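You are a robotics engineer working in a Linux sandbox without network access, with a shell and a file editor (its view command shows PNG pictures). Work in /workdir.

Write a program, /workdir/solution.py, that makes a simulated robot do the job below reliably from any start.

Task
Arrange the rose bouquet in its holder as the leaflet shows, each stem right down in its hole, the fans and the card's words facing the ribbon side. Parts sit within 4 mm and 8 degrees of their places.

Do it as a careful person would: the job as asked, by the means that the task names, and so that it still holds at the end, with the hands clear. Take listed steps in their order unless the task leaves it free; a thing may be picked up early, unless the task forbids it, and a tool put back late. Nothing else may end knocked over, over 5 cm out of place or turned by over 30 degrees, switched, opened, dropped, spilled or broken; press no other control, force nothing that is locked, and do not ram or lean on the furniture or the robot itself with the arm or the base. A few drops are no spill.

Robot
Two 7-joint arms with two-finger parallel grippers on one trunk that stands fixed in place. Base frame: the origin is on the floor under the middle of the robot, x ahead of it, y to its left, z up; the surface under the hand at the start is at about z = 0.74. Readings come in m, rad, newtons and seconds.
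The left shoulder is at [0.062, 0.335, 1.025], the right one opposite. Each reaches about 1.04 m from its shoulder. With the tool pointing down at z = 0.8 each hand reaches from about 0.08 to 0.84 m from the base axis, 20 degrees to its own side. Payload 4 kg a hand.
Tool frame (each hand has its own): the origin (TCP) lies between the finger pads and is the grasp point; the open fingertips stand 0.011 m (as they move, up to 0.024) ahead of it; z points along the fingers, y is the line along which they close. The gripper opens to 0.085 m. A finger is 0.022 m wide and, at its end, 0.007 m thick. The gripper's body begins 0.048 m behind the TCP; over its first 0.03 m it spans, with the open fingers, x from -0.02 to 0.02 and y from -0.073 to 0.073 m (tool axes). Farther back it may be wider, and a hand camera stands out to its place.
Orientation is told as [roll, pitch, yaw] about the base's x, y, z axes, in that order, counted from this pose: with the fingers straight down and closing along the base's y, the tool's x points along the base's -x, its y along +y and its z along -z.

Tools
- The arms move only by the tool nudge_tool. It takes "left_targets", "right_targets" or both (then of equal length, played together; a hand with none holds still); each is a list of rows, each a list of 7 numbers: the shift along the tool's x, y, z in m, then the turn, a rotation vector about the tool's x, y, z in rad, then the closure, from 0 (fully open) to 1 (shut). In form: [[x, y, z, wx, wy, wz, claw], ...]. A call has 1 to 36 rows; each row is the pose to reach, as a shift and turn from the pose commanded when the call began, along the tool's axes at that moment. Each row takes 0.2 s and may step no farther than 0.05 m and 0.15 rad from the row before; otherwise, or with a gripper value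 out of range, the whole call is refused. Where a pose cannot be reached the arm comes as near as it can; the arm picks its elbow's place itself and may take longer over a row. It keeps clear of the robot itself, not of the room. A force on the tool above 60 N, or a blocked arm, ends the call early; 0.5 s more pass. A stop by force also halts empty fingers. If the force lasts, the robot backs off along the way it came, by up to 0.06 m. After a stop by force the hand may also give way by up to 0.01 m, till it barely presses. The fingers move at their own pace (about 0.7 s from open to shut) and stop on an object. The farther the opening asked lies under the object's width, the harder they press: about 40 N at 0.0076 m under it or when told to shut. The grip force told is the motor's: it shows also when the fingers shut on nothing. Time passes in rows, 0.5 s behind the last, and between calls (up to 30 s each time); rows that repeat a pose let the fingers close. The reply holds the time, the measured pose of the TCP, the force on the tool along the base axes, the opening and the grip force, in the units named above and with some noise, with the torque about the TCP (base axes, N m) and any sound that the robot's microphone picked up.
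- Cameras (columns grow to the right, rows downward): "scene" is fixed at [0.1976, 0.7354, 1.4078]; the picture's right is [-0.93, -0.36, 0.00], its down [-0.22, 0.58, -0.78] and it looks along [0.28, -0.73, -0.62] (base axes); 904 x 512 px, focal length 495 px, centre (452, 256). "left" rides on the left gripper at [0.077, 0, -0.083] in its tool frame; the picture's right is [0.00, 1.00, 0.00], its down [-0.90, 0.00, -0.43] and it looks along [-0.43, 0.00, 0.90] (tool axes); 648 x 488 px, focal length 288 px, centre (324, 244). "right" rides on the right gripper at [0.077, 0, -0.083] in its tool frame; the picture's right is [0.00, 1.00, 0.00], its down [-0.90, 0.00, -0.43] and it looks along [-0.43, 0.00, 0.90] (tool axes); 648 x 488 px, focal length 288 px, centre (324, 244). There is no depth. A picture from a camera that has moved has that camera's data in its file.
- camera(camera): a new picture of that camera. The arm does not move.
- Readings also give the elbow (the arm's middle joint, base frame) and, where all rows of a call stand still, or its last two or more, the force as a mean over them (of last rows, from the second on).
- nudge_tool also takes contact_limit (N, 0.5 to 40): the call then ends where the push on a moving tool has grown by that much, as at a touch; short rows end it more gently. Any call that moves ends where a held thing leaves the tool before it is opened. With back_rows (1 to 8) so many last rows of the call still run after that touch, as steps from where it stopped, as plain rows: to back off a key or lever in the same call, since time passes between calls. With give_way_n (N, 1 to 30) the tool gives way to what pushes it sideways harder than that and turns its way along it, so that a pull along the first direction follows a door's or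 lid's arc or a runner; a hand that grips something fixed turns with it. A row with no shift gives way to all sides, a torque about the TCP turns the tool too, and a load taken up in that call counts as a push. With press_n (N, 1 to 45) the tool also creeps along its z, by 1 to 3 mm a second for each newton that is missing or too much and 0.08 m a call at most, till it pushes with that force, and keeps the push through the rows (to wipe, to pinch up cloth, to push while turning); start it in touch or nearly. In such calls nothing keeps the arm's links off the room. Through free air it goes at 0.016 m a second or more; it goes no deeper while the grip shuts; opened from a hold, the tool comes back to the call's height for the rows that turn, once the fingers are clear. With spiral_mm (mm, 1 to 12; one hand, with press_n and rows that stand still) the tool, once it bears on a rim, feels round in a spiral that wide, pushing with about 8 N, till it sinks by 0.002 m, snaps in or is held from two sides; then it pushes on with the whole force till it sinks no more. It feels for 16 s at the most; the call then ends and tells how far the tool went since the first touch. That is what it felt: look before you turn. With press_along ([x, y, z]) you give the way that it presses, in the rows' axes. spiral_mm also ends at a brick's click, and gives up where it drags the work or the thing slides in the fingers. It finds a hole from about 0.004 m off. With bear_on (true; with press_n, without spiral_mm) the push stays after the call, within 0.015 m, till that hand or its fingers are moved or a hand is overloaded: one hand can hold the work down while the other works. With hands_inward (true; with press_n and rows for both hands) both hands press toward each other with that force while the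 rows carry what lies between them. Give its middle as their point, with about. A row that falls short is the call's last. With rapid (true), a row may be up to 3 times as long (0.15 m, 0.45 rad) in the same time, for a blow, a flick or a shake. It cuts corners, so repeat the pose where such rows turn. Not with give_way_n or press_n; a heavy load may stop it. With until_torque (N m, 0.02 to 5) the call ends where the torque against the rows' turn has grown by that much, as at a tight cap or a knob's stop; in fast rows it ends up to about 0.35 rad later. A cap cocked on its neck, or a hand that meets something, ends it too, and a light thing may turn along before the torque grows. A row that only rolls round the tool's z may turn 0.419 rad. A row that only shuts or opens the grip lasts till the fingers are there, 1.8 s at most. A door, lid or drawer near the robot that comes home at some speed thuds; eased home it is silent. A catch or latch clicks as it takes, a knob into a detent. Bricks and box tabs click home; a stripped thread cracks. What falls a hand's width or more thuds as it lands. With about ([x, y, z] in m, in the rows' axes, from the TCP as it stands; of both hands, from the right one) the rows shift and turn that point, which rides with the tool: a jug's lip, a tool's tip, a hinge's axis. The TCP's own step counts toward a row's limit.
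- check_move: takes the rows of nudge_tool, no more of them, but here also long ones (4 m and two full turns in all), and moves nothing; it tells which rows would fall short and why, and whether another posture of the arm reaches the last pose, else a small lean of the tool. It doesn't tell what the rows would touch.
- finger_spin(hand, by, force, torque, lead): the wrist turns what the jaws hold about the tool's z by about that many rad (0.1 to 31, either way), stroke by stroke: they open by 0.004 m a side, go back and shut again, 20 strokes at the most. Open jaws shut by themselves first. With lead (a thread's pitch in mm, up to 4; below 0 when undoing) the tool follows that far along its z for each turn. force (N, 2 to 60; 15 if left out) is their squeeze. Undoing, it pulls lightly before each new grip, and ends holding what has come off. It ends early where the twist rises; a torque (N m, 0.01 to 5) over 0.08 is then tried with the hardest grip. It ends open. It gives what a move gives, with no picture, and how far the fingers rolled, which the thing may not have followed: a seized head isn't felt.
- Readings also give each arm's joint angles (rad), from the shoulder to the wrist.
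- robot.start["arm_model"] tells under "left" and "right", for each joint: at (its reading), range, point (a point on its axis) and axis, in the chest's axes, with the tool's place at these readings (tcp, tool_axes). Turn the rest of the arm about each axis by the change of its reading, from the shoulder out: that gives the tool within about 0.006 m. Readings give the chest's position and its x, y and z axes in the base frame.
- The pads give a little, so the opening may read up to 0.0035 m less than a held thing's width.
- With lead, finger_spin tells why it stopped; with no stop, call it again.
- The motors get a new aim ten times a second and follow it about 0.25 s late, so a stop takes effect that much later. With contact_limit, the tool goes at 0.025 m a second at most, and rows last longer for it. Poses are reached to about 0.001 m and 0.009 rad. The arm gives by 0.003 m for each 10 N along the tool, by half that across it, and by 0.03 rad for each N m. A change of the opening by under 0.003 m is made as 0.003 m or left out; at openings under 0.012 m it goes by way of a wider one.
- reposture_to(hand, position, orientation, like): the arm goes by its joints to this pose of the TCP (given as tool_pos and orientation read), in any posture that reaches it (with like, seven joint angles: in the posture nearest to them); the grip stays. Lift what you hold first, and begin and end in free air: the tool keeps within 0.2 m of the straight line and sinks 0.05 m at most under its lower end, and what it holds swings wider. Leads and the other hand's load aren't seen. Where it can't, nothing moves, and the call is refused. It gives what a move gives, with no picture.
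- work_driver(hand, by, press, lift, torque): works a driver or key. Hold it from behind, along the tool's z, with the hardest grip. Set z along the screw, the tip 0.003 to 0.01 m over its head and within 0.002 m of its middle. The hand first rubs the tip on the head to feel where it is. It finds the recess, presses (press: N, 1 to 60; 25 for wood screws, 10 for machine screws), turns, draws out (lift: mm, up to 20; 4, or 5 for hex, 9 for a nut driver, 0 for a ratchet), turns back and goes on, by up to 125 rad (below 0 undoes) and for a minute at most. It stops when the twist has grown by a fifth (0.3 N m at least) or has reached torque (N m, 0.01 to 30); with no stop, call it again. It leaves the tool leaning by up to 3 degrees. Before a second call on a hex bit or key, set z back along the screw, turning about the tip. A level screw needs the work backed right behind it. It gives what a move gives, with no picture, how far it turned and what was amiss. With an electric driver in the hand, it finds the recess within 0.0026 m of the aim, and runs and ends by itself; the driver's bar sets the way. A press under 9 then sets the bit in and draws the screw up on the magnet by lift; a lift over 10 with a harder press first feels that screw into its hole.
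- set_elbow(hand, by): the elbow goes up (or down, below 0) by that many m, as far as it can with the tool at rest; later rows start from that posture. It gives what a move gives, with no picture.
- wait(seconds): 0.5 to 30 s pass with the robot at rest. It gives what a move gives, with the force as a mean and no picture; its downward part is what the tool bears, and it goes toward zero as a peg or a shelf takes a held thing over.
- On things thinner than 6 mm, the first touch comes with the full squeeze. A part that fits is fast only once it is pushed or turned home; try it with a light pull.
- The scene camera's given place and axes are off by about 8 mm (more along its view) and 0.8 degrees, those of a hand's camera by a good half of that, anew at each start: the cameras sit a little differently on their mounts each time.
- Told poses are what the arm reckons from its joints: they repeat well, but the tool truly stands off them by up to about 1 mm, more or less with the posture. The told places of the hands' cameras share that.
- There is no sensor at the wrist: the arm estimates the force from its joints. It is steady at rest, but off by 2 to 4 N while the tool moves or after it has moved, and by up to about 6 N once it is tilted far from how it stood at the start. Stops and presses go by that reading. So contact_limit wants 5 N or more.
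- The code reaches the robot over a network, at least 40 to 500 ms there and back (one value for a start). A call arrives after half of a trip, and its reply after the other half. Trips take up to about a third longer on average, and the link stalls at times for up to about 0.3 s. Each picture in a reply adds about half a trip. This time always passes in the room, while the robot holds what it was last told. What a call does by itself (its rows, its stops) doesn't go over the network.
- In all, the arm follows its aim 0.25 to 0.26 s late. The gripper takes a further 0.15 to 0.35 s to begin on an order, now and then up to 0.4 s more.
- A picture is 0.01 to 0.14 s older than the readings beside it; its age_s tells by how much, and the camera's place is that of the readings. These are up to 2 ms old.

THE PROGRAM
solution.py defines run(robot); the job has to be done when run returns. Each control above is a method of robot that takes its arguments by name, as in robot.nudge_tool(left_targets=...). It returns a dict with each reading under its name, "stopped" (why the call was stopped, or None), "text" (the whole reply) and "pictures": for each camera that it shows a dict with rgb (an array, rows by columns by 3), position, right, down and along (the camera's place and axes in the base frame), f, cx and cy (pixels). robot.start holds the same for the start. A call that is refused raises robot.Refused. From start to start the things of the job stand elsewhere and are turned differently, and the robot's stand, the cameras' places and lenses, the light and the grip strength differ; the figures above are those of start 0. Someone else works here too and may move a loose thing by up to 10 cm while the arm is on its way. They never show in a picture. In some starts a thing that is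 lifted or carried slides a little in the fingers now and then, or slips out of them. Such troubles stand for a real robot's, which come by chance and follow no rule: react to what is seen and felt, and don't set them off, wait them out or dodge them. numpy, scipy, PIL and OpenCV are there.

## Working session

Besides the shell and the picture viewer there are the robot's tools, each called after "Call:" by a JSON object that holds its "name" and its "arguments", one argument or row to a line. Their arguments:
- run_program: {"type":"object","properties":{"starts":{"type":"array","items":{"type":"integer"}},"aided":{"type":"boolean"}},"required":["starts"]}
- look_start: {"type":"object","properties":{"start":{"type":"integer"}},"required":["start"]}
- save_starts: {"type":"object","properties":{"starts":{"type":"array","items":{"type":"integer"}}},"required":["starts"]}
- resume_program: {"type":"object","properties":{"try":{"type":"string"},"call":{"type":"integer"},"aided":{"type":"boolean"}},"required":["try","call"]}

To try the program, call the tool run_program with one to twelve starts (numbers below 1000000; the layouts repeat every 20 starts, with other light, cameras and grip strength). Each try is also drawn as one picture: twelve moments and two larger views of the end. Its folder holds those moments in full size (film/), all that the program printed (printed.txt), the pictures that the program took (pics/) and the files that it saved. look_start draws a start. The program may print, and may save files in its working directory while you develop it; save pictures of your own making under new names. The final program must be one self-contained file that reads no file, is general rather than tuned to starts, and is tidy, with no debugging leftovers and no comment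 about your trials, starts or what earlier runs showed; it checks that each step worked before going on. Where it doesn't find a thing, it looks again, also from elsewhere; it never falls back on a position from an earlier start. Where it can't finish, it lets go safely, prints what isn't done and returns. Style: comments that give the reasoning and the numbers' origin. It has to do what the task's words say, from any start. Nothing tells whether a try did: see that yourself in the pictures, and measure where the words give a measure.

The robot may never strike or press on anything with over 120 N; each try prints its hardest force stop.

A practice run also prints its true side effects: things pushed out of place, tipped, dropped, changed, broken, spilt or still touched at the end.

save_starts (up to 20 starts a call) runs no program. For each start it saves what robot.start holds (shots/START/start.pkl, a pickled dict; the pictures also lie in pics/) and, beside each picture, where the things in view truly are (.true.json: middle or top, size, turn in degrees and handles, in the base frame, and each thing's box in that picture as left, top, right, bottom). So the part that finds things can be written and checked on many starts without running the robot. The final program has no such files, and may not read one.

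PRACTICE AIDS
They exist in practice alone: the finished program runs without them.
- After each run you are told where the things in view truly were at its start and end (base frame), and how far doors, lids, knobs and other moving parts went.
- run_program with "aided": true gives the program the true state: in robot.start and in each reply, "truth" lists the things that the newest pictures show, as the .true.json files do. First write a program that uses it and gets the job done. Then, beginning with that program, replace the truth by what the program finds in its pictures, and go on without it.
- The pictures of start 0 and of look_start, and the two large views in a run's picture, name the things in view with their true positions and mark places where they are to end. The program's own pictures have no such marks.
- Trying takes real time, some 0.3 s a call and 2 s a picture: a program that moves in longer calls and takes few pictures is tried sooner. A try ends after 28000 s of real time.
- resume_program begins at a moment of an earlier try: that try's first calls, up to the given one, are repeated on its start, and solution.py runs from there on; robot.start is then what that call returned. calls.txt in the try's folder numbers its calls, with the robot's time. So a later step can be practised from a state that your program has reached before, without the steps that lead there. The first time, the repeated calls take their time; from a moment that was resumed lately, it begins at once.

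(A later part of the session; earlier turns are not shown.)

```bash
cd /workdir && cat src/f_scene.py && cat t4.py
```

```text
# ----------------------------------------------------------------------------------------------
# What is known to be where
# ----------------------------------------------------------------------------------------------

SHOULDERS = Solid.box((-0.3, 0.14), (-0.42, 0.42), (0.5, 1.1))
# Until the table has been seen, all of it is taken as occupied up to the height of the fans, and
# its far side up to that of the leaflet; beyond that come the walls.
UNSEEN = [Solid.box((0.15, 1.5), (-1.5, 1.5), (0.5, TABLE)), Solid.box((0.2, 1.1), (-0.7, 0.7), (TABLE, 0.97)),
          Solid.box((0.7, 1.1), (-0.7, 0.7), (TABLE, 1.02)), Solid.box((1.02, 1.5), (-1.5, 1.5), (0.5, 2.5)),
          Solid.box((-0.5, 1.5), (-1.5, -0.63), (0.5, 2.5))]


class Scene:
    def __init__(self):
        self.table = self.leaflet = self.rack = self.holder = None
        self.slots = arrangement()
        self.loose = []        # the parts that are neither in their slots nor in a hand
        self.stands = []

    def parts(self):
        return self.loose + [slot.part for slot in self.slots if slot.part]

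    def open_slots(self):
        return [slot for slot in self.slots if not slot.part]

    def open_holes(self):
        return [slot for slot in self.open_slots() if slot.depth and (not slot.foam or slot.foam.part)]

    def solids(self, *without):
        if not self.holder:
            return [SHOULDERS] + UNSEEN
        things = [self.table, self.leaflet, self.rack, self.holder] + self.parts()
        return [SHOULDERS] + self.stands + [solid for thing in things if thing not in without for solid in thing.solids()]

    def goal(self, slot):
        """The pose of the slot's part when it is right down."""
        return (self.rack if slot.in_rack else self.holder).place @ pose(slot.mouth - slot.depth * Z)

    def heads(self, without=None):
        return [part.middle for part in self.loose if part.kind in ROSES and part.certain and part is not without]

    def find_furniture(self, views):
        """Finds the table, the leaflet, the rack and the holder, or follows them if they are known."""
        survey = Survey(views)
        table = self.table or survey.find_table()
        survey.confine(table)
        leaflet = survey.find_leaflet()
        if self.holder:
            self.leaflet = leaflet if leaflet.score > 0.3 else self.leaflet
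            survey.explain_leaflet(self.leaflet)
            self.follow(survey, self.rack)
            self.follow(survey, self.holder)
            return
        survey.explain_leaflet(leaflet)
        rack, holder = survey.find_rack(), survey.find_holder()
        for kind, thing in zip((TABLE_TOP, LEAFLET, RACK, HOLDER), (table, leaflet, rack, holder)):
            if not thing or thing.score < 0.2:
                raise Setback(f"the {kind.name} is not to be seen")
        self.table, self.leaflet, self.rack, self.holder = table, leaflet, rack, holder

    def survey(self, views):
        survey = Survey(views, firm=self.solids(*[part for part in self.parts() if part.kind not in STRIPS]))
        survey.confine(self.table)
        survey.explain_leaflet(self.leaflet)
        return survey

    # ---- the holder and the rack

    def put(self, base, place):
        """Takes note that the holder or the rack stands here, with all that stands in it."""
        floor = base.solids()[-1]
        for part in self.parts():
            if part.standing and floor.distance(np.r_[part.place[:2, 3], TABLE]) < 0.015:
                part.place = place @ inverse(base.place) @ part.place
        base.place = place

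    def looks(self, base):
        """The holder is taken as one thing with the strips that are in it."""
        strips = [slot for slot in self.slots if slot.part and slot.kind in STRIPS and base is self.holder]
        edges = lattice(np.linspace(-0.1, 0.1, 9), [-0.019, 0.019], 0)
        return replace(base.kind, marks=base.kind.marks + [Mark("green", 0.5, slot.mouth + edges) for slot in strips])

    def follow(self, survey, base):
        """Looks whether the holder or the rack fits the pictures much better somewhere else, and returns whether it does."""
        looks, place = self.looks(base), base.place
        steps, yaw = np.arange(-0.12, 0.125, 0.012), np.arctan2(place[1, 0], place[0, 0])
        here = survey.refine(looks, place, [0.002, 0.002, 0], [0, 0, 0.01])
        if here.score > 0.25 and length(here.middle - base.middle) < 0.005:
            return False
        found = survey.find_level(looks, place[:3, 3] + lattice(steps, steps, 0), yaw + np.arange(-42, 43, 6) * DEG, 4)
        corners = lattice([-0.1, 0.1], [-0.07, 0.07], 0)
        moved = found.score > max(0.25, survey.agreement(looks.marks, place) + 0.15) and \
            length(carry(found.place, corners) - carry(place, corners)).max() > 0.005
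        if moved:
            self.put(base, found.place)
        return moved

    def parking(self, part):
        """The holes of the rack that have nothing near them, as slots for this part."""
        kind, others = part.kind, [solid for other in self.loose for solid in other.solids()]
        rooms = clearance(carry(self.rack.place, RACK_HOLES)[:, None] + np.outer([0.03, 0.06, 0.1], Z), others)
        return [Slot(0, f"{kind.name} in the rack", kind, hole + RACK_DEPTH * Z, RACK_DEPTH, in_rack=True) for hole in RACK_HOLES[rooms > 0.03]]

    def measure_holes(self, survey):
        """Sets the holder by its sockets, and each open hole by its dark dot. Returns the slots that were seen."""
        self.put(self.holder, survey.refine(self.looks(self.holder), self.holder.place, [0.002, 0.002, 0], [0, 0, 0.01]).place)
        dots, found = [dark_dots(view) for view in survey.views], {}
        for slot in self.open_holes():
            mouth = carry(self.holder.place, slot.mouth)
            spots = [view.on_level(pixels, mouth[2]) for view, pixels in zip(survey.views, dots) if len(pixels)]
            spots = np.reshape([some[np.argmin(length(some - mouth))] for some in spots], (-1, 3))
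            spots = spots[length(spots - mouth) < 0.006]
            if len(spots):
                agreeing = length(spots - np.median(spots, 0)) < 0.0015
                if agreeing.any():
                    found[slot] = spots[agreeing].mean(0)
        sockets = [spot for slot, spot in found.items() if slot.kind is FAN]
        if len(sockets) == 2:
            axes = frame(Z, sockets[1] - sockets[0])
            self.put(self.holder, pose(np.mean(sockets, 0) - axes @ SOCKETS.mean(0), axes))
        for slot, spot in found.items():
            slot.mouth = carry(inverse(self.holder.place), spot)
        return list(found)

    def check_slot(self, survey, slot, seen):
        """Whether the slot's part is to be seen in its place, or None if it is hidden."""
        part = slot.part
        if part.kind in STRIPS:
            holes = [other for other in self.slots if other.foam is slot]
            return any(hole.part for hole in holes) or sum(hole in seen for hole in holes) >= 2
        own = survey.of(part, self.solids(part))
        if not own.views:
            return None
        fit = own.refit(part)
        if fit.score < 0.1 or fit.axis[2] < np.cos(12 * DEG):
            return False
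        part.place = fit.place
        return True

    # ---- the loose parts

    def still_there(self, part, view):
        """Whether a picture from close by shows anything but bare wood where the part is thought to be.
        Its colour can't be asked for: the hand's shadow may turn it black."""
        return Survey([view]).rate(part.kind.marks[:1], 1, part.place[None])[0] > -0.45

    def take_stock(self, survey, wanted):
        """Fits the wanted ones of the loose parts anew, and seeks all that are missing or in doubt.
        Each part that is settled is taken out of the evidence for the next."""
        holes = survey.holes() if any(slot.kind in STRIPS for slot in self.open_slots()) else None
        survey.explain(self.holder.solids()[:-1 if self.slots[2].part else None], HOLDER.colours)
        for part in self.parts():
            if part.certain and part not in wanted:
                survey.explain(part.solids(), part.kind.colours, 1)
        for part in sorted(wanted, key=lambda part: (not part.standing, part.kind in ROSES, -part.score)):
            own = survey.of(part, self.solids(part))
            if len(own.views) > 1 and part.kind in STRIPS:
                part.score = 0
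            elif len(own.views) > 1:
                fit = own.refit(part, self.heads(part))
                part.place, part.score = fit.place if fit.certain else part.place, fit.score
            if part.certain:
                survey.explain(part.solids(), part.kind.colours, 0)
        missing = collections.Counter(slot.kind for slot in self.open_slots())
        missing.subtract(part.kind for part in self.loose if part.certain)
        if max(missing.values(), default=0) > 0:
            self.seek(survey, missing, holes)
        for part in self.loose:
            if part.kind is CARD and survey.words_in_front(part.place) < 0:
                part.place = part.place @ spun(np.pi)

    def seek(self, survey, missing, foam_holes):
        """The large things come first, since they could pass for the small ones and not the other way round."""
        holes = np.vstack([carry(self.rack.place, RACK_HOLES)] + [self.goal(slot)[:3, 3] for slot in self.open_holes()])

        def take(part, faint=False):
            """Lists a find in place of the nearest doubted part of its kind. A faint one is listed as in doubt."""
            own = part and survey.of(part, [])
            if not part or len(own.views) < 2:
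                return False
            part.score = own.verdict(part.kind, part.kind.marks, part.place)
            old = min((old for old in self.loose if old.kind is part.kind and not old.certain),
                      key=lambda old: length(old.middle - part.middle), default=None)
            if part.certain or faint and not old and part.score > part.kind.sure / 2:
                part.laid = old.laid if old else 0
                self.loose = [other for other in self.loose if other is not old] + [part]
                missing[part.kind] -= 1
                survey.explain(part.solids(), part.kind.colours, 2 if part.standing or part.kind in SHEETS else 0)
                survey.firm += part.solids() if part.kind in STRIPS else []
                if part.kind is FAN and part.standing:
                    self.stands.append(FAN_STAND.at(part.place))
            return part.certain

        for kind in STRIPS[::-1]:
            if missing[kind] > 0:
                known = [solid for part in self.parts() if part.kind in STRIPS and part.certain for solid in part.solids()]
                take(survey.find_upright_strip(kind, foam_holes[clearance(foam_holes[:, None], known) > 0.006]))
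        for kind in STRIPS[::-1]:
            if missing[kind] > 0:
                take(survey.find_toppled_strip(kind))
        for _ in range(missing[FAN]):
            take(survey.find_fan()) or take(survey.find_fallen(FAN))
        if missing[CARD] > 0:
            take(survey.find_card(holes)) or take(survey.find_fallen(CARD))
        draft = survey.draft()
        heads = [head for kind in ROSES if missing[kind] > 0 for head in draft.find_heads(kind, missing[kind], holes)]
        middles = np.reshape(self.heads() + [head.middle for head in heads], (-1, 3))
        for rose in heads:
            if rose.standing:
                take(rose)
        for rose in survey.find_stems([head for head in heads if not head.standing], middles):
            take(rose, faint=True)
        for _ in range(missing[EUCALYPTUS]):
            take(survey.find_sprig(holes, middles))
from off import *
KINDS={k.name:k for k in (RED,PINK,WHITE,EUCALYPTUS,CARD,FAN,LOW,MEDIUM,TALL,HOLDER,RACK,LEAFLET,TABLE_TOP)}
def setup(k):
    cell=Cell(FakeRobot(k)); sc=cell.scene
    F=[Thing(KINDS[n],p,s,st) for n,p,s,st in pickle.load(open(f'/workdir/tmp/found{k}.pkl','rb'))]
    sc.table,sc.leaflet,sc.rack,sc.holder=F[:4]; sc.loose=F[4:]
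    sc.stands=[FAN_STAND.at(t.place) for t in sc.loose if t.kind is FAN]
    return cell,sc
def slant(g): return round(np.arctan2(-g.place[0,2],-g.place[2,2])/DEG)
def setq(arm,q):
    T=arm.forward(q)[0][0]; r=arm.readings; s=arm.side
    r[s+'_joint angles']=np.array(q); r[s+'_tool_pos']=T[:3,3]; r[s+'_orientation']=Rotation.from_matrix(T[:3,:3]@TOOL_AT_REST).as_euler('xyz')
def after(arm,v): setq(arm,arm.converge(shifted(v.tool,v.way_out)[None],arm.converge(v.tool[None],v.posture,10)[0],10)[0][0])
def play(cell,sc,routes=True):
    pl=Planner(cell); out=[]; ids={p:i for i,p in enumerate(sc.loose)}
    for a in (cell.left,cell.right): setq(a,cell.resting_posture(a)); a.follow=(lambda w,a=a:setq(a,w[-1]))
    def go(arm,q,what,**k):
        if routes and not cell.reach(arm,q,**k): out.append('!'+what)
        setq(arm,q)
    for it in range(40):
        if not sc.open_slots(): break
        step=sc.open_slots()[0].step; slots=[s for s in sc.open_slots() if s.step==step]
        parts=[p for p in sc.loose if any(s.kind is p.kind for s in slots)]
        plan=pl.choose(parts,slots)
        if plan:
            slot,part,arm=plan.slot,plan.part,plan.arm
            if plan.cost>2.0 or slot not in sc.slots: out.append(f"{'' if slot in sc.slots else '~' if part in parts else '~~'}{part.kind.name[:2]}{ids[part]}{'' if part.standing or part.kind in STRIPS else '_'}{'s' if plan.grip.width==STEM else ''}{arm.side[0].upper()}{slant(plan.grip)}:{plan.cost:.1f}")
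            arm.readings[arm.side+'_gripper_width']=plan.grip.opening
            go(arm,plan.pick.posture,'pick'); sc.loose.remove(part); arm.load,arm.grip,arm.hold=part,plan.grip,inverse(plan.grip.place); after(arm,plan.pick)
            arm.readings[arm.side+'_gripper_width']=plan.grip.width
            if slot:
                if slot.depth and routes:
                    try:
                        tools,q,lk=pl.station(arm,cell.other(arm),0); go(arm,q,'st'); go(cell.other(arm),lk,'watch',make_way=False)
                    except Setback: out.append('!station')
                v=pl.seat(arm,slot); new=Thing(part.kind,v.tool@arm.hold,1,True)
            else: v,new=pl.bed(arm,part.middle)
            go(arm,v.posture,'seat' if slot else 'bed'); after(arm,v); arm.load=None
            if slot in sc.slots: slot.part=new
            else: new.laid=part.laid+1; ids[new]=ids[part]; sc.loose.append(new)
        else:
            slot=slots[0]; part=next((p for p in parts if p.kind is slot.kind),None)
            if part is None: out.append('MISS')
            else:
                gs=[g for g in part.kind.grips if g.final]
                out.append(f"**{part.kind.name[:2]}{ids[part]}"+str([(len(pl.picks(a,part,gs)),len(pl.picks(a,part,part.kind.grips)),len(pl.seats(a,slot,gs,[inverse(g.place) for g in gs]))) for a in (cell.left,cell.right)]).replace(' ',''))
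                sc.loose.remove(part)
            slot.part=Thing(slot.kind,sc.goal(slot),1,True)
    return out
if __name__=='__main__':
  for k in map(int,sys.argv[1:]):
    t0=time.process_time(); print(k,' '.join(play(*setup(k))),round(time.process_time()-t0),flush=True)
```

```bash
cd /workdir && cat src/d_things.py
```

```text
# ----------------------------------------------------------------------------------------------
# The things of the job. Their sizes were measured in close pictures from the hands' cameras.
# ----------------------------------------------------------------------------------------------

TABLE, BOARD = 0.740, 0.748          # the table's top, and that of the boards that the parts come on


def sphere(count):
    """Directions spread evenly over all sides."""
    steps = np.arange(count) + 0.5
    return heading(steps * np.pi * (3 - np.sqrt(5)), np.arcsin(1 - 2 * steps / count)).T


def lattice(x, y, z):
    return np.stack(np.meshgrid(x, y, z, indexing="ij"), -1).reshape(-1, 3)


def sleeve(radius, low, high, rings, around=6):
    """Points that wind round the z axis."""
    angles = np.arange(rings * around) * (2 * np.pi / around + 0.1)
    return np.column_stack([radius * np.cos(angles), radius * np.sin(angles), np.linspace(low, high, len(angles))])


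def outline(corners, spacing):
    """Points along the closed line through these corners."""
    corners = np.asarray(corners, float)
    return np.vstack([np.linspace(a, b, int(length(b - a) / spacing) + 1, endpoint=False)
                      for a, b in zip(corners, np.roll(corners, -1, 0))])


@dataclass(eq=False)
class Grip:
    """A way to hold a part."""
    place: np.ndarray      # the tool's pose in the part's frame
    width: float           # the part's width there
    cost: float
    final: bool            # whether the part can be set into the holder with it

    @property
    def opening(self):
        """5 mm to spare on each side covers the error of a close look."""
        return np.clip(self.width + 0.010, 0.016, FULL_OPENING)

    @property
    def release(self):
        """Fingers that let go are centred on the part and need less room."""
        return np.clip(self.width + 0.006, 0.013, FULL_OPENING)


def grips(height, width, slants, reaches, final, flips=(0,), cost=0.0):
    """Grips across the part's y at a point of its z. The tool comes from above, slanted about that y
    by so many degrees, and the fingertips reach so far past the point; the first reach is the best."""
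    found = []
    for slant, (rank, reach), flip in itertools.product(slants, enumerate(reaches), flips):
        axes = turn(flip * Z) @ turn(slant * DEG * Y) @ TOOL_AT_REST
        place = pose(height * Z + axes[:, 2] * (reach - fingertip(width)), axes)
        found.append(Grip(place, width, cost + 0.4 * rank + final * abs(slant) / 50, final))
    return found


def stick_grips(height):
    """For the card or a fan that lies flat. The hand slants toward its top, and a corner of each pad
    goes down to the table beside the stick, at this height."""
    found = []
    for slant in both_ways(50, 60, 68):
        rise, run = np.sin(abs(slant) * DEG), np.cos(slant * DEG)
        reach = (STEM / 2 - 0.011 * run) / rise
        found += grips(height + reach * run - 0.011 * rise, STEM, [slant], [reach], False, (np.pi / 2, -np.pi / 2))
    return found


def both_ways(*slants):
    return sorted({sign * slant for slant in slants for sign in (-1, 1)})


@dataclass(eq=False)
class Bed:
    """A way to put a part down on a spot of the table whose x points at the shoulder."""
    release: np.ndarray    # its pose when the fingers open
    rest: np.ndarray       # and when it has settled
    cost: float


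@dataclass(eq=False)
class Mark:
    """Points of a thing that have a colour; with a weight below zero, points that don't have it."""
    colour: str
    weight: float
    points: np.ndarray
    flat: bool = False     # they lie on a sheet across the thing's y


@dataclass(eq=False)
class Kind:
    """A sort of thing, in its own frame."""
    name: str
    solids: list           # the room that it takes
    marks: list            # its looks
    colours: set           # all the colours that it may show
    middle: np.ndarray     # the point that a fit turns it about
    grips: list = ()
    turns: tuple = (0,)    # the turns about its z that leave it the same
    size: float = 0.0      # its length along z
    bare: float = 0.0      # how much of that is bare stem
    beds: list = ()
    sure: float = 0.35     # the score that tells it from what only looks like it


@dataclass(eq=False)
class Thing:
    kind: Kind
    place: np.ndarray
    score: float = 1.0     # how well the last pictures of it agreed, from -1 to 1
    standing: bool = False  # whether its stem is in a hole
    laid: int = 0          # how often the robot has laid it down

    @property
    def middle(self):
        return carry(self.place, self.kind.middle)

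    @property
    def certain(self):
        return self.score > self.kind.sure

    @property
    def axis(self):
        return self.place[:3, 2]

    def solids(self, place=None):
        return [solid.at(self.place if place is None else place) for solid in self.kind.solids]


# Whatever has a stem has its origin at the stem's tip and its z along the stem. The card and the
# fans face along their -y.
ALL_ROUND = tuple(np.arange(24) * 15 * DEG)
STEM = 0.0047


def flower_beds(size, thickness, lying):
    """For a flower that lies with its axis so many degrees off the upright. The wrist comes at it best
    if its head points 70 degrees beside the shoulder. Where the hand is in the way, one end is set
    down and the other falls."""
    def on_table(tilt):
        axes = turn(tilt * DEG * Y)
        lowest = min(-STEM / 2, 0.8 * size * axes[2, 2] - thickness / 2 * axes[0, 2], size * axes[2, 2] - thickness / 3)
        return pose([-size / 2, 0, -lowest], axes)

    return [Bed(spun(aside * DEG) @ on_table(lying + off), spun(aside * DEG) @ on_table(lying), abs(abs(aside) - 70) / 60 + abs(off) / 15)
            for aside in both_ways(20, 45, 70, 95) for off in (0, -20, -45, 20)]


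def rose(colour):
    head = np.vstack([sleeve(radius, s, s, 1, 9) @ turn(100 * s * Z) for s, radius in
                      ((0.080, 0.011), (0.086, 0.0155), (0.093, 0.0175), (0.100, 0.018), (0.106, 0.0145), (0.094, 0.007))])
    return Kind(f"{colour} rose",
                [Solid.rod(0.0025, 0, 0.047), Solid.rod(0.015, 0.047, 0.076), Solid.rod(0.0205, 0.076, 0.108)],
                [Mark(colour, 1, head), Mark("green", 1, sleeve(0, 0.003, 0.05, 3)), Mark("green", 0.5, sleeve(0.006, 0.054, 0.070, 2)),
                 Mark("green", 0.3, sleeve(0, 0.002, 0.009, 1, 3)), Mark("green", -0.3, sleeve(0, -0.010, -0.003, 1, 3))],
                {colour, "green", "sage"}, 0.094 * Z, turns=ALL_ROUND, size=0.108, bare=0.045,
                beds=flower_beds(0.108, 0.041, 80),
                grips=grips(0.094, 0.041, both_ways(0, 15, 30, 40, 50, 60), (0.014, 0.009, 0.004), True)
                + grips(0.094, 0.041, both_ways(75, 90, 110, 130), (0.012, 0.007), False)
                + grips(0.030, STEM, both_ways(90, 103), (0.006, 0.004), False, cost=0.5)
                + grips(0.022, STEM, both_ways(60, 77, 120, 135, 150), (0.005, 0.001), False, cost=0.5))


RED, PINK, WHITE = ROSES = rose("red"), rose("pink"), rose("white")

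EUCALYPTUS = Kind("eucalyptus sprig", [Solid.rod(0.0025, 0, 0.064), Solid.rod(0.015, 0.064, 0.158)],
                  [Mark("green", 1, sleeve(0, 0.04, 0.153, 6)), Mark("green", 0.5, sleeve(0, 0.003, 0.04, 2)),
                   Mark("sage", 1, sleeve(0.005, 0.066, 0.154, 8)), Mark("green", -0.3, sleeve(0.011, 0.005, 0.055, 3)),
                   Mark("green", -0.2, np.outer([-0.010, -0.007, -0.004, 0.163, 0.166, 0.169], Z))],
                  {"green", "sage"}, 0.110 * Z, turns=ALL_ROUND, size=0.158, bare=0.064,
                  beds=flower_beds(0.158, 0.030, 92),
                  # Its round leaves slip out of the pads unless these reach well past its axis.
                  grips=grips(0.136, 0.029, both_ways(0, 15, 30, 40, 50, 60), (0.011,), True)
                  + [grip for height in (0.085, 0.11, 0.13) for grip in grips(height, 0.029, both_ways(65, 90, 115), (0.012, 0.008), False)]
                  + [grip for height in (0.02, 0.038) for grip in grips(height, STEM, both_ways(65, 90, 115), (0.006, 0.003), False, cost=0.3)])

# The card and the fans can't be laid down flat. As a last resort they are let go with their tips on the table.
ON_TIP = [Bed(spun(aside), spun(aside), 0) for aside in np.arange(4) * np.pi / 2]

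CARD_PLATE = [[x, 0, z] for x, z in ((-0.025, 0.123), (0.025, 0.123), (0.025, 0.157), (-0.025, 0.157))]
CARD = Kind("card", [Solid.rod(0.0025, 0, 0.12), Solid.box((-0.028, 0.028), (-0.002, 0.002), (0.12, 0.16))],
            [Mark("white", 1, outline(CARD_PLATE, 0.005), True), Mark("gold", 0.5, sleeve(0, 0.025, 0.115, 3))],
            {"white", "gold", "pink", "crimson"}, 0.14 * Z, size=0.160, bare=0.12, beds=ON_TIP,
            grips=grips(0.147, 0.002, both_ways(0, 15, 30, 45, 60), (0.011,), True, (0, np.pi)) + stick_grips(0.05))


def fan_points(radii, angles):
    """Points on the fan's leaf, which spreads from 43 mm up its stick."""
    radii, angles = (grid.ravel() for grid in np.meshgrid(radii, np.multiply(angles, DEG)))
    return np.column_stack([radii * np.sin(angles), 0 * radii, 0.043 + radii * np.cos(angles)])


FAN = Kind("fan", [Solid.rod(0.0025, 0, 0.05)] + [Solid.box((-half, half), (-0.004, 0.004), z) for half, z in
                                                  ((0.018, (0.043, 0.085)), (0.038, (0.085, 0.13)), (0.060, (0.13, 0.19)))],
           [Mark("crimson", 1, fan_points(np.linspace(0.015, 0.13, 8), [-20, -10, 0, 10, 20]), True),
            Mark("gold", 0.7, fan_points([0.143], np.linspace(-22, 22, 15)), True)],
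           {"crimson", "gold", "red", "pink"}, 0.13 * Z, size=0.190, bare=0.043, sure=0.6, beds=ON_TIP,
           grips=grips(0.176, 0.004, both_ways(0, 15, 30, 45), (0.011,), True, (0, np.pi)) + stick_grips(0.039))
SHEETS = CARD, FAN


def strip(name, height):
    """A foam strip: its origin is in the middle of its top, its x along it.

    To set it in, the fingers take only its top 14 mm, since the strip in the next bay is no more than
    20 mm lower. One that has toppled is taken by another face and stood on its end, where the
    fingers can get at its top.
    """
    middle, half = -height / 2 * Z, np.array([0.104, 0.022, height / 2])
    section = lattice(0, [-0.02, 0.02], [-0.002, 0.002 - height])
    edges = [np.linspace(-0.102 * X, 0.102 * X, 18) + corner for corner in section]
    edges += [outline(section[[0, 1, 3, 2]], 0.012) + end * X for end in (-0.102, 0.102)]
    found = []
    for quarter, slant, along in itertools.product(range(4), both_ways(0, 15, 30, 45, 60), both_ways(0, 0.02, 0.04, 0.06, 0.085)):
        if slant * along > 0 if abs(slant) >= 45 else quarter == 0:     # a hand that slants far leans outward
            face = pose(middle + along * X, turn(quarter * np.pi / 2 * X))
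            depths = np.array([0.022] if quarter else [0.014, 0.011])
            reaches = (depths - 0.011 * np.sin(abs(slant) * DEG)) / np.cos(slant * DEG)
            for grip in grips(half[2 - quarter % 2], 2 * half[1 + quarter % 2], [slant], reaches, quarter == 0):
                cost = 15 * abs(along) if grip.final else 2 + 15 * abs(abs(along) - 0.06)
                found.append(replace(grip, place=face @ grip.place, cost=grip.cost + cost))
    upright = [(spun(yaw * DEG) @ pose(height * Z), 0) for yaw in range(0, 180, 30)]
    on_end = [(spun(aside * DEG) @ pose(0.104 * Z - middle[2] * X, turn(90 * DEG * Y)), 1.5) for aside in both_ways(0, 35, 70, 105)]
    return Kind(name, [Solid(pose(middle), half)], [Mark("green", 1, np.vstack(edges))], {"green", "sage"}, 0 * Z,
                turns=(0, np.pi), size=height, sure=0.6, grips=found,
                beds=[Bed(place, place, cost) for place, cost in upright + on_end])


LOW, MEDIUM, TALL = STRIPS = strip("low strip", 0.044), strip("medium strip", 0.064), strip("tall strip", 0.084)
STRIP_HOLES = {LOW: [-0.052, 0, 0.052], MEDIUM: [-0.078, -0.026, 0.026, 0.078], TALL: [-0.090, -0.046, 0, 0.046, 0.090]}

# The holder's origin is on the table under its middle; the ribbon is on its -y side. Its sides
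# slope up from the low front to the high back, behind which the fans' sockets stand.
HOLDER_FLOOR = 0.006
BAYS = {LOW: -0.057, MEDIUM: -0.008, TALL: 0.041}
STRIP_DEPTHS = {LOW: 0.037, MEDIUM: 0.050, TALL: 0.064}      # how far the rim rises beside each bay
SOCKETS = np.array([[-0.066, 0.075, 0.070], [0.066, 0.075, 0.070]])


def holder_rim(out, down=0.0):
    """Points this far outside the inner edge of the holder's gold rim."""
    x, front, back = 0.1045 + out, -0.0792 - out, 0.0632 + out
    return outline([[-x, front, 0.0305], [x, front, 0.0305], [x, back, 0.0685], [-x, back, 0.0685]], 0.012) - down * Z


HOLDER = Kind("holder",
              [Solid.box((-0.1085, 0.1085), y, (0, top)) for y, top in (((-0.088, -0.079), 0.032), ((0.063, 0.068), 0.070))]
              + [Solid.box((side * 0.1045, side * 0.1085), y, (0, top)) for side in (-1, 1) for y, top in
                 (((-0.080, -0.033), 0.043), ((-0.033, 0.016), 0.056), ((0.016, 0.064), 0.069))]
              + [Solid.rod(0.008, socket * [1, 1, 0.3], socket) for socket in SOCKETS]
              + [Solid.box((-0.1085, 0.1085), (-0.08, 0.064), (0, HOLDER_FLOOR))],
              [Mark("crimson", 1, holder_rim(-0.0014)), Mark("crimson", -1, holder_rim(0.0014)), Mark("gold", 0.4, holder_rim(0.0018)),
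               Mark("crimson", 0.4, holder_rim(-0.003, 0.012)), Mark("crimson", -0.3, holder_rim(0.008, -0.003)),
               Mark("gold", 0.1, np.vstack([sleeve(0.0055, 0, 0, 1) + socket for socket in SOCKETS]))],
              {"crimson", "gold", "red", "pink", "white"}, 0.04 * Z)

# The rack's origin is on the table under its middle; its four rails run along its y. The stems
# go through the rails and stand on the board.
RAIL_X = np.array([-0.11625, -0.03875, 0.03875, 0.11625])
RACK_HOLES = lattice(RAIL_X, [-0.078, 0, 0.078], BOARD - TABLE)
RACK = Kind("rack", [Solid.box((x - 0.012, x + 0.012), (-0.09, 0.09), (0, 0.030)) for x in RAIL_X]
            + [Solid.box((-0.145, 0.145), (-0.112, 0.112), (0, BOARD - TABLE))],
            [Mark("pine", 1, lattice(np.add.outer(RAIL_X, [-0.009, 0.009]).ravel(), np.linspace(-0.087, 0.087, 9), 0.030)),
             Mark("pine", -1, lattice(np.linspace(-0.0775, 0.0775, 3), np.linspace(-0.1, 0.1, 7), 0.008)),
             Mark("pine", 0.3, lattice(RAIL_X, [-0.086, 0.086], 0.030)), Mark("pine", -0.3, lattice(RAIL_X, [-0.098, 0.098], 0.030))], set(), 0 * Z)

# The block that a fan stands in at first, in that fan's frame.
FAN_STAND = Solid.box((-0.016, 0.016), (-0.016, 0.016), (-0.008, 0.029))

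# The leaflet's origin is in the middle of its lower edge; it leans back along its x by 30 degrees.
LEAFLET_FACE = pose(axes=turn(30 * DEG * Y))
LEAFLET = Kind("leaflet", [Solid.box((0, 0.004), (-0.212, 0.212), (0, 0.307)).at(LEAFLET_FACE),
                           Solid.box((0, 0.197), (-0.212, 0.212), (0, 0.004))],
               [Mark("wood", sign, carry(LEAFLET_FACE, points)) for sign, gap in ((-1, -0.004), (1, 0.005)) for points in
                (lattice(0, np.linspace(-0.2, 0.2, 20), 0) - gap * np.array([0.5, 0, 0.9]),
                 lattice(0, [-0.21 - gap, 0.21 + gap], np.linspace(0.005, 0.15, 10)))],
               {"white", "green", "sage", "red", "pink", "crimson", "gold"}, 0 * Z)
# Its lowest row of panels, against which parts may lean, is blank but for two pictures.
LEAFLET_PRINT = [Solid.box((0, 0.001), y, z).at(LEAFLET_FACE) for y, z in
                 (((-0.212, 0.212), (0.098, 0.307)), ((0.066, 0.139), (0.012, 0.092)), ((-0.149, -0.053), (0.012, 0.084)))]

# The table's origin is its near right corner. Walls stand behind it and on its right.
TABLE_DEPTH, TABLE_WIDTH = 0.825, 1.55
TABLE_TOP = Kind("table", [Solid.box((0, TABLE_DEPTH), (0, TABLE_WIDTH), (-0.2, 0)),
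                           Solid.box((TABLE_DEPTH, 1.5), (-1, 2), (-0.2, 2)), Solid.box((-1, 1.5), (-1, 0.01), (-0.2, 2))],
                 [Mark("wood", np.sign(inside), points) for inside in (0.008, -0.008) for points in
                  (lattice(inside, np.linspace(0.05, 1.2, 20), 0), lattice(np.linspace(0.05, 0.6, 20), inside, 0))],
                 set(), 0.6 * Y)


# ----------------------------------------------------------------------------------------------
# The leaflet's arrangement
# ----------------------------------------------------------------------------------------------

@dataclass(eq=False)
class Slot:
    """The place of one part in the holder."""
    step: int
    name: str
    kind: Kind
    mouth: np.ndarray      # in the holder's frame: a hole's mouth, or the middle of a strip's top
    depth: float = 0.0     # of the hole
    foam: "Slot" = None    # the slot of the strip that the hole is in
    part: Thing = None
    in_rack: bool = False  # a hole of the rack, in the rack's frame, for a part that is in the way


FOAM_DEPTH, SOCKET_DEPTH, RACK_DEPTH = 0.036, 0.030, 0.022      # as felt with a stem


def arrangement():
    """The slots in the leaflet's order. Within its step for the back row the roses come first: the
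    hand could not reach down to them beside the taller sprigs."""
    tops = {kind: np.array([0, BAYS[kind], HOLDER_FLOOR + kind.size]) for kind in STRIPS}
    slots = [Slot(step, kind.name, kind, tops[kind]) for step, kind in enumerate(STRIPS)]
    rows = {LOW: ("front", [(3, PINK), (3, WHITE), (3, PINK)]),
            MEDIUM: ("middle", [(4, RED), (4, WHITE), (4, WHITE), (4, RED)]),
            TALL: ("back", [(6, EUCALYPTUS), (5, RED), (7, CARD), (5, RED), (6, EUCALYPTUS)])}
    for foam, (row, parts) in rows.items():
        for number, (x, (step, kind)) in enumerate(zip(STRIP_HOLES[foam], parts), 1):
            slots.append(Slot(step, f"{kind.name} in hole {number} of the {row} row", kind, tops[foam] + x * X,
                              FOAM_DEPTH, slots[STRIPS.index(foam)]))
    slots += [Slot(8, f"fan in socket {number}", FAN, socket, SOCKET_DEPTH) for number, socket in enumerate(SOCKETS, 1)]
    return sorted(slots, key=lambda slot: slot.step)
```

```bash
cd /workdir && cat src/a_base.py src/c_arm.py
```

```text
"""Arranges the rose bouquet in its holder as the leaflet shows."""
import collections
import functools
import itertools
from dataclasses import dataclass, replace

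import cv2
import numpy as np
from scipy import ndimage
from scipy.optimize import least_squares
from scipy.spatial.transform import Rotation
from scipy.stats import siegelslopes


# ----------------------------------------------------------------------------------------------
# Geometry. Lengths are in m, angles in rad; a pose is a 4 x 4 matrix in the base frame.
# ----------------------------------------------------------------------------------------------

X, Y, Z = np.eye(3)
DEG = np.pi / 180


def length(v):
    return np.sqrt(np.einsum("...i,...i->...", v, v))


def unit(v):
    v = np.asarray(v, float)
    return v / np.maximum(length(v), 1e-12)[..., None]


def heading(azimuth, slope=0.0):
    """The direction at this azimuth that rises by this slope."""
    return np.array([np.cos(azimuth) * np.cos(slope), np.sin(azimuth) * np.cos(slope), np.sin(slope)])


def turn(vectors):
    """Rotation matrices from rotation vectors."""
    vectors = np.asarray(vectors, float)
    return Rotation.from_rotvec(vectors.reshape(-1, 3)).as_matrix().reshape(vectors.shape + (3,))


def turn_vector(matrices):
    return Rotation.from_matrix(matrices).as_rotvec()


def frame(z, x=None):
    """Axes (as columns) with this z, and with x as near to the given one as can be."""
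    z = unit(z)
    if x is None or length(np.cross(z, x)) < 1e-6:
        x = np.eye(3)[np.argmin(np.abs(z))]
    y = unit(np.cross(z, x))
    return np.stack([np.cross(y, z), y, z], 1)


def pose(position=(0, 0, 0), axes=np.eye(3)):
    position, axes = np.asarray(position, float), np.asarray(axes, float)
    matrix = np.zeros(np.broadcast_shapes(position.shape[:-1], axes.shape[:-2]) + (4, 4))
    matrix[..., :3, :3], matrix[..., :3, 3], matrix[..., 3, 3] = axes, position, 1
    return matrix


def spun(angle):
    """The pose that is turned by this angle about z."""
    return pose(axes=turn(np.multiply.outer(angle, Z)))


def shifted(poses, shift):
    return pose(poses[..., :3, 3] + shift, poses[..., :3, :3])


def inverse(poses):
    return np.linalg.inv(poses)


def carry(poses, points):
    """Points given in the frame of each pose, seen from the base."""
    points = np.asarray(points, float)
    if points.ndim == 1:
        return poses[..., :3, :3] @ points + poses[..., :3, 3]
    return points @ np.swapaxes(poses[..., :3, :3], -1, -2) + poses[..., None, :3, 3]


def between(first, last, shares):
    """Poses on the straight way from one pose to another."""
    shares = np.asarray(shares, float)[:, None]
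    twist = turn_vector(first[:3, :3].T @ last[:3, :3])
    return pose(first[:3, 3] + shares * (last[:3, 3] - first[:3, 3]), first[:3, :3] @ turn(shares * twist))


class Solid:
    """A box, or a cylinder about its z, that stands for a part of a thing or of the robot."""

    def __init__(self, place, half, is_round=False):
        self.place, self.half, self.is_round = place, np.asarray(half, float), is_round

    @staticmethod
    def box(x, y, z):
        low, high = np.sort(np.array([x, y, z], float), 1).T
        return Solid(pose((low + high) / 2), (high - low) / 2)

    @staticmethod
    def rod(radius, start, end):
        start, end = (np.multiply(Z, p) if np.isscalar(p) else np.asarray(p, float) for p in (start, end))
        return Solid(pose((start + end) / 2, frame(end - start)), [radius, radius, length(end - start) / 2], True)

    def at(self, place):
        return Solid(place @ self.place, self.half, self.is_round)

    def grown(self, by):
        return Solid(self.place, np.maximum(self.half + by, 0.0005), self.is_round)

    def distance(self, points):
        """How far the points lie outside; below zero inside."""
        local = np.abs((points - self.place[:3, 3]) @ self.place[:3, :3])
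        if self.is_round:
            out = np.stack([np.hypot(local[..., 0], local[..., 1]), local[..., 2]], -1) - self.half[1:]
        else:
            out = local - self.half
        return length(np.maximum(out, 0)) + np.minimum(out.max(-1), 0)

    def skin(self, spacing):
        """Points on the surface, about this far apart."""
        lines = [np.linspace(-1, 1, int(np.ceil(2 * h / spacing)) + 1) for h in self.half]
        grid = np.stack(np.meshgrid(*lines), -1).reshape(-1, 3)
        grid = grid[np.abs(grid).max(1) == 1]
        if self.is_round:
            grid[:, :2] = unit(grid[:, :2]) * np.abs(grid[:, :2]).max(1, keepdims=True)
        return carry(self.place, grid * self.half)

    def hides(self, eye, points):
        """Whether the solid, taken as a box, lies on the sight line from the eye to each point."""
        axes = self.place[:3, :3]
        start, way = (eye - self.place[:3, 3]) @ axes, (points - eye) @ axes + 1e-12
        half = self.half * ([0.85, 0.85, 1] if self.is_round else 1)
        a, b = (-half - start) / way, (half - start) / way
        enter, leave = np.minimum(a, b).max(-1), np.maximum(a, b).min(-1)
        return (enter < leave) & (enter < 1) & (leave > 0)


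def clearance(points, solids, enough=0.05):
    """The least distance from each set of points (last but one axis) to the solids, up to `enough`."""
    least = np.full(points.shape[:-2], float(enough))
    low, high = points.min(-2), points.max(-2)
    middle, radius = (low + high) / 2, length(high - low) / 2
    for solid in solids:
        near = solid.distance(middle) - radius < least
        if near.any():
            least[near] = np.minimum(least[near], solid.distance(points[near]).min(-1))
    return least


# ----------------------------------------------------------------------------------------------
# The robot: its shape, its kinematics and its moves
# ----------------------------------------------------------------------------------------------

FULL_OPENING = 0.0853
TOOL_AT_REST = np.diag([-1.0, 1.0, -1.0])          # the tool's axes at roll = pitch = yaw = 0
CAMERA_PLACE = np.array([0.077, 0.0, -0.083])      # in the tool frame, as the manual gives it
ROW_SHIFT, ROW_TURN, MOST_ROWS = 0.048, 0.145, 36  # just under what nudge_tool allows


class Setback(Exception):
    """A step did not work; the job looks again and has another go."""


def fingertip(opening):
    """How far the fingertips stand ahead of the TCP: they swing forward as they close."""
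    return np.interp(opening, [0.017, 0.051, 0.068, FULL_OPENING], [0.0245, 0.021, 0.017, 0.011])


def finger_solids(opening):
    """Both fingers in the tool frame: a thin end, the thicker rest of the pad, and the knuckle."""
    tip, inner = fingertip(opening), opening / 2
    return [Solid.box((-wide, wide), (side * inner, side * (inner + thick)), (tip - back, tip - front))
            for side in (-1, 1)
            for wide, thick, front, back in ((0.011, 0.007, 0, 0.007), (0.011, 0.013, 0.007, 0.039),
                                             (0.018, 0.034, 0.039, 0.065))]


# The rest of the hand in the tool frame, measured in pictures that the other hand took of it.
HAND_SOLIDS = [
    Solid.box((-0.020, 0.020), (-0.074, 0.074), (-0.085, -0.046)),    # palm and finger links
    Solid.rod(0.040, -0.15, -0.075),                                   # motor housing
    Solid.box((-0.057, -0.03), (-0.018, 0.018), (-0.120, -0.081)),    # connector
    Solid.box((0.03, 0.100), (-0.022, 0.022), (-0.118, -0.080)),      # camera on its bracket
    Solid.box((0.03, 0.082), (-0.046, 0.046), (-0.168, -0.138)),      # module on the wrist
    Solid.rod(0.048, -0.33, -0.15),                                    # wrist
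]
HAND_SKINS = [solid.skin(0.02 if solid.half[2] > 0.05 else 0.013) for solid in HAND_SOLIDS]
LINK_RADIUS = 0.055
HIGH_POSTURE = [0.1, 0, 1.4, 0, 1.5]     # joints 2 to 6 with the hand drawn back, high over the table
JOINT_LEVERS = np.array([0.7, 0.7, 0.5, 0.6, 0.4, 0.4, 0.12])   # how far the hand moves per rad, at most


def finger_skins(opening):
    return [solid.skin(0.005 if solid.half[0] < 0.015 else 0.01) for solid in finger_solids(opening)]


class Arm:
    """One arm. `readings` is shared by both arms and always holds the newest reply."""

    def __init__(self, robot, side, readings):
        self.robot, self.side, self.readings = robot, side, readings
        model = robot.start["arm_model"][side]
        chest = pose(robot.start["chest position"], np.transpose(robot.start["chest axes"]))
        self.model_angles = np.array(model["at"])
        self.lowest, self.highest = np.transpose(model["range"])
        self.joint_points = carry(chest, model["point"])
        self.joint_axes = unit(model["axis"] @ chest[:3, :3].T)
        self.model_tool = chest @ pose(model["tcp"], frame(model["tool_axes"][2], model["tool_axes"][0]))
        self.shoulder = self.joint_points[1]
        self.opening = self.width          # the opening that is asked of the fingers
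        self.mount = np.eye(4)             # how the camera truly sits, against what is told
        self.cast = np.zeros(2, np.float32)   # and its colour cast
        self.load = None                   # the thing in the fingers
        self.grip = None                   # the way it was gripped
        self.hold = None                   # and its pose in the tool frame

    # ---- readings

    def read(self, name):
        return np.array(self.readings[f"{self.side}_{name}"], float)

    @property
    def tool(self):
        axes = Rotation.from_euler("xyz", self.read("orientation")).as_matrix() @ TOOL_AT_REST
        return pose(self.read("tool_pos"), axes)

    @property
    def angles(self):
        return self.read("joint angles")

    @property
    def width(self):
        return float(self.read("gripper_width"))

    # ---- kinematics

    def forward(self, angles):
        """Tool poses, joint points and joint axes for rows of joint angles."""
        angles = np.atleast_2d(angles)
        turns = turn((angles - self.model_angles)[..., None] * self.joint_axes)
        axes, shift = np.tile(np.eye(3), (len(angles), 1, 1)), np.zeros((len(angles), 3))
        points, directions = np.empty((2, len(angles), 7, 3))
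        for i in range(7):
            points[:, i], directions[:, i] = axes @ self.joint_points[i] + shift, axes @ self.joint_axes[i]
            axes = axes @ turns[:, i]
            shift = points[:, i] - axes @ self.joint_points[i]
        return pose(shift, axes) @ self.model_tool, points, directions

    def converge(self, goals, seeds, steps=24):
        """Joint angles near the seeds that reach the goals, and whether they do.

        The spare joint keeps the elbow up and the joints off their stops. The last joint is left
        free and wrapped afterwards, since it can be wound either way round.
        """
        angles = np.array(np.broadcast_to(seeds, (len(goals), 7)))
        low, high = self.lowest + 0.1, self.highest - 0.1
        for step in range(steps + 1):
            tools, points, directions = self.forward(angles)
            twist = turn_vector(goals[:, :3, :3] @ tools[:, :3, :3].transpose(0, 2, 1))
            error = np.hstack([goals[:, :3, 3] - tools[:, :3, 3], 0.3 * twist])
            if step == steps:
                break
            swing = np.cross(directions, tools[:, None, :3, 3] - points)
            rates = np.concatenate([swing, 0.3 * directions], 2)
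            ease = 0.5 * (np.maximum(low + 0.3 - angles, 0) - np.maximum(angles - high + 0.3, 0))
            ease[:, 2], ease[:, 6] = -0.3 * angles[:, 2], 0
            ease *= step < steps - 6
            rest = error - np.einsum("nji,nj->ni", rates, ease)
            normal = rates.transpose(0, 2, 1) @ rates + 1e-4 * np.eye(6)
            change = (rates @ np.linalg.solve(normal, rest[..., None]))[..., 0] + ease
            angles += change * np.minimum(1, 0.5 / (np.abs(change).max(1, keepdims=True) + 1e-9))
            angles[:, :6] = np.clip(angles[:, :6], low[:6], high[:6])
        angles[:, 6] = (angles[:, 6] + np.pi) % (2 * np.pi) - np.pi
        # An elbow that is all but straight leaves no reach in hand for corrections.
        sound = (np.abs(angles[:, [2, 4, 6]]) < [0.8, 2.1, 2.8]).all(1) & (angles[:, 3] > 0.4)
        return angles, sound & (length(error) < 0.001)

    def solve(self, goals):
        """The handiest elbow-up posture for each tool pose, and whether there is one."""
        wrists = np.array([[0, 1.3], [1.3, 1.3], [-1.3, 1.3], [0, -0.8]])
        seeds = np.tile([0, 0.6, 0, 1.4, 0, 0, 0], (len(goals), len(wrists), 1))
        seeds[..., 4:6] = wrists
        way = carry(goals, -0.31 * Z) - self.shoulder
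        seeds[..., 0] = np.sign(self.joint_axes[0, 2]) * np.arctan2(way[:, 1], way[:, 0])[:, None]
        angles, reached = self.converge(np.repeat(goals, len(wrists), 0), seeds.reshape(-1, 7))
        angles, reached = angles.reshape(seeds.shape), reached.reshape(seeds.shape[:2])
        best = np.argmin(np.abs(angles[..., 4]) + 1.5 * (angles[..., 5] < 0) + 100 * ~reached, 1)
        rows = np.arange(len(goals))
        return angles[rows, best], reached[rows, best]

    def link_points(self, angles):
        """Points along the middle of the upper arm's outer half and of the forearm."""
        points = self.forward(angles)[1]
        shares = np.linspace(0, 1, 7)[:, None]
        return np.concatenate([points[:, i, None] + shares * (points[:, k, None] - points[:, i, None])
                               for i, k in ((2, 3), (3, 5))], 1)

    def skin(self):
        """Points on the hand and on what it holds, in the tool frame."""
        load = [solid.skin(0.01) for solid in self.load.solids(self.hold)] if self.load else []
        return np.vstack(HAND_SKINS + finger_skins(self.width) + load)

    def room(self, angles, solids):
        """The clearance between the solids and the arm with its load, for rows of joint angles."""
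        hand = clearance(carry(self.forward(angles)[0], self.skin()), solids)
        return np.minimum(hand, clearance(self.link_points(angles), solids, 0.05 + LINK_RADIUS) - LINK_RADIUS)

    def raised(self, angles):
        """This posture and some above it: with the tool lifted straight, or with the arm leaned back."""
        tool = self.forward(angles)[0][0]
        ways = unit([Z, Z - tool[:3, 2], Z + 0.7 * unit(self.shoulder + 0.42 * X - tool[:3, 3])])
        lifted, reached = self.converge(shifted(tool, np.vstack([size * ways for size in (0.06, 0.13, 0.22)])), angles, 12)
        leaned = [angles + size * np.array([0, -1, 0, share, 0, 1 - share, 0]) for size, share in ((0.25, 0), (0.5, 0.5), (0.8, 0.6))]
        return np.vstack([angles, lifted[reached], np.clip(leaned, self.lowest + 0.1, self.highest - 0.1)])

    def route(self, goal, solids):
        """Postures that lead to the goal clear of the solids, or None.

        The way may go by a raised posture at either end and by a high one half way. It keeps 25 mm
        of room where it can, and less toward an end that has less.
        """
        ends = np.array([self.angles, goal])
        end_points, end_rooms = self.forward(ends)[0][:, :3, 3], self.room(ends, solids) - 0.003
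        high = np.r_[ends[:, 0].mean(), HIGH_POSTURE, ends[:, 6].mean()]

        @functools.cache
        def leg(first, last):
            way = np.linspace(first, last, int(np.abs(np.subtract(last, first) * JOINT_LEVERS).max() / 0.02) + 2)[1:]
            needs = (end_rooms + 0.2 * length(self.forward(way)[0][:, None, :3, 3] - end_points)).min(1)
            margin = 0.025
            for k in range(min(4, len(way))):
                if margin > 0.006:
                    rooms = self.room(way[k::4], solids)
                    margin = rooms[rooms < needs[k::4]].min(initial=margin)
            return way, margin

        options = [np.array([ends[0], first, *middle, last, goal])
                   for first, middle, last in itertools.product(self.raised(ends[0]), ([], [high]), self.raised(goal))]
        best, best_margin = None, 0.006
        for corners in sorted(options, key=lambda corners: length(np.diff(corners, axis=0) * JOINT_LEVERS).sum()):
            legs = list(itertools.pairwise(map(tuple, corners)))
            if all(leg(*pair)[1] > best_margin + 0.002 for pair in [legs[0], legs[-1]] + legs[1:-1]):
                best = np.vstack([ends[0]] + [leg(*pair)[0] for pair in legs])
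                best_margin = min(leg(*pair)[1] for pair in legs)
                if best_margin > 0.02:
                    break
        return best

    def solids(self):
        """The arm as it stands, for the other arm to keep clear of."""
        tool, points = self.tool, self.forward(self.angles)[1][0]
        parts = [solid.at(tool) for solid in HAND_SOLIDS + finger_solids(self.width)]
        parts += [Solid.rod(LINK_RADIUS, points[i], points[k]) for i, k in ((1, 3), (3, 5))]
        parts += [Solid(pose(points[i]), [LINK_RADIUS] * 3, True) for i in (3, 5)]
        return parts + (self.load.solids(tool @ self.hold) if self.load else [])

    # ---- moves

    def call(self, name, **arguments):
        """Makes a call, keeps its readings and returns why it was stopped, if it was."""
        try:
            self.readings.update(getattr(self.robot, name)(**arguments))
        except self.robot.Refused as refusal:
            raise Setback(f"the {self.side} arm refused a move: {refusal}") from refusal
        return self.readings["stopped"]

    def rows(self, tools):
        steps = inverse(self.tool) @ tools
        claw = np.full(len(steps), np.clip(1 - self.opening / FULL_OPENING, 0, 1))
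        return np.column_stack([steps[:, :3, 3], turn_vector(steps[:, :3, :3]), claw]).tolist()

    def nudge(self, tools, **options):
        return self.call("nudge_tool", **{f"{self.side}_targets": self.rows(tools)}, **options)

    def glide(self, goal, stride=ROW_SHIFT, **options):
        """Moves the tool straight to a pose near by. Returns why it was stopped, if it was."""
        step = inverse(self.tool) @ goal
        count = max(length(step[:3, 3]) / stride, length(turn_vector(step[:3, :3])) / ROW_TURN)
        count = int(min(count + 1, MOST_ROWS - 1))
        return self.nudge(between(self.tool, goal, np.minimum(np.arange(1, count + 2) / count, 1)), **options)

    def set_opening(self, opening):
        """Foam that gives under the fingers may end the call early, as if it had left them."""
        self.opening = opening
        if self.nudge(np.array([self.tool] * 3)):
            self.nudge(np.array([self.tool] * 3))

    def holds_something(self):
        """Empty fingers shut to nothing. The reading is noisy by 0.5 mm, and the card only 2 mm thick."""
        for _ in range(3):
            if self.width > 0.0012:
                return True
            self.call("wait", seconds=0.5)
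        return False

    def follow(self, postures):
        """Takes the tool along the way that the joints would take it through these postures."""
        tools = self.forward(postures)[0]
        steps = inverse(tools[:-1]) @ tools[1:]
        turns = length(turn_vector(steps[:, :3, :3]))
        effort = np.cumsum(np.r_[0, np.maximum(length(steps[:, :3, 3]) / ROW_SHIFT, turns / ROW_TURN) + 1e-9])
        marks = np.linspace(0, effort[-1], int(effort[-1] * 1.1) + 2)[1:]
        way = np.column_stack([np.interp(marks, effort, column) for column in postures.T])
        while len(way):
            tools = self.forward(way[:MOST_ROWS - 1])[0]
            # Rows are rotation vectors from the call's first pose. Far from it they step wider
            # than the tool turns, and a new call has to begin.
            rows = np.vstack([np.zeros(7), self.rows(tools)])
            fits = (length(np.diff(rows[:, 3:6], axis=0)) < 0.149) & (length(rows[1:, 3:6]) < 2.6)
            count = max(1, int(np.argmin(np.r_[fits, False])))
            check = self.robot.check_move(**{f"{self.side}_targets": self.rows(tools[:count])})
            if check.get(f"{self.side} hand would fall short"):
                stopped = self.reposture(way[count - 1])
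            else:
                stopped = self.nudge(tools[list(range(count)) + [count - 1] * (count == len(way))])
                # In rows the arm picks its own elbow; plans hold only for the posture they chose.
                if not stopped and np.abs(self.angles - way[count - 1]).max() > 0.6:
                    stopped = self.reposture(way[count - 1])
            if stopped:
                raise Setback(f"the {self.side} arm was stopped on its way: {stopped}")
            way = way[count:]

    def reposture(self, angles):
        goal = self.forward(angles)[0][0]
        orientation = Rotation.from_matrix(goal[:3, :3] @ TOOL_AT_REST).as_euler("xyz")
        return self.call("reposture_to", hand=self.side, position=goal[:3, 3].tolist(),
                         orientation=orientation.tolist(), like=np.asarray(angles).tolist())
```

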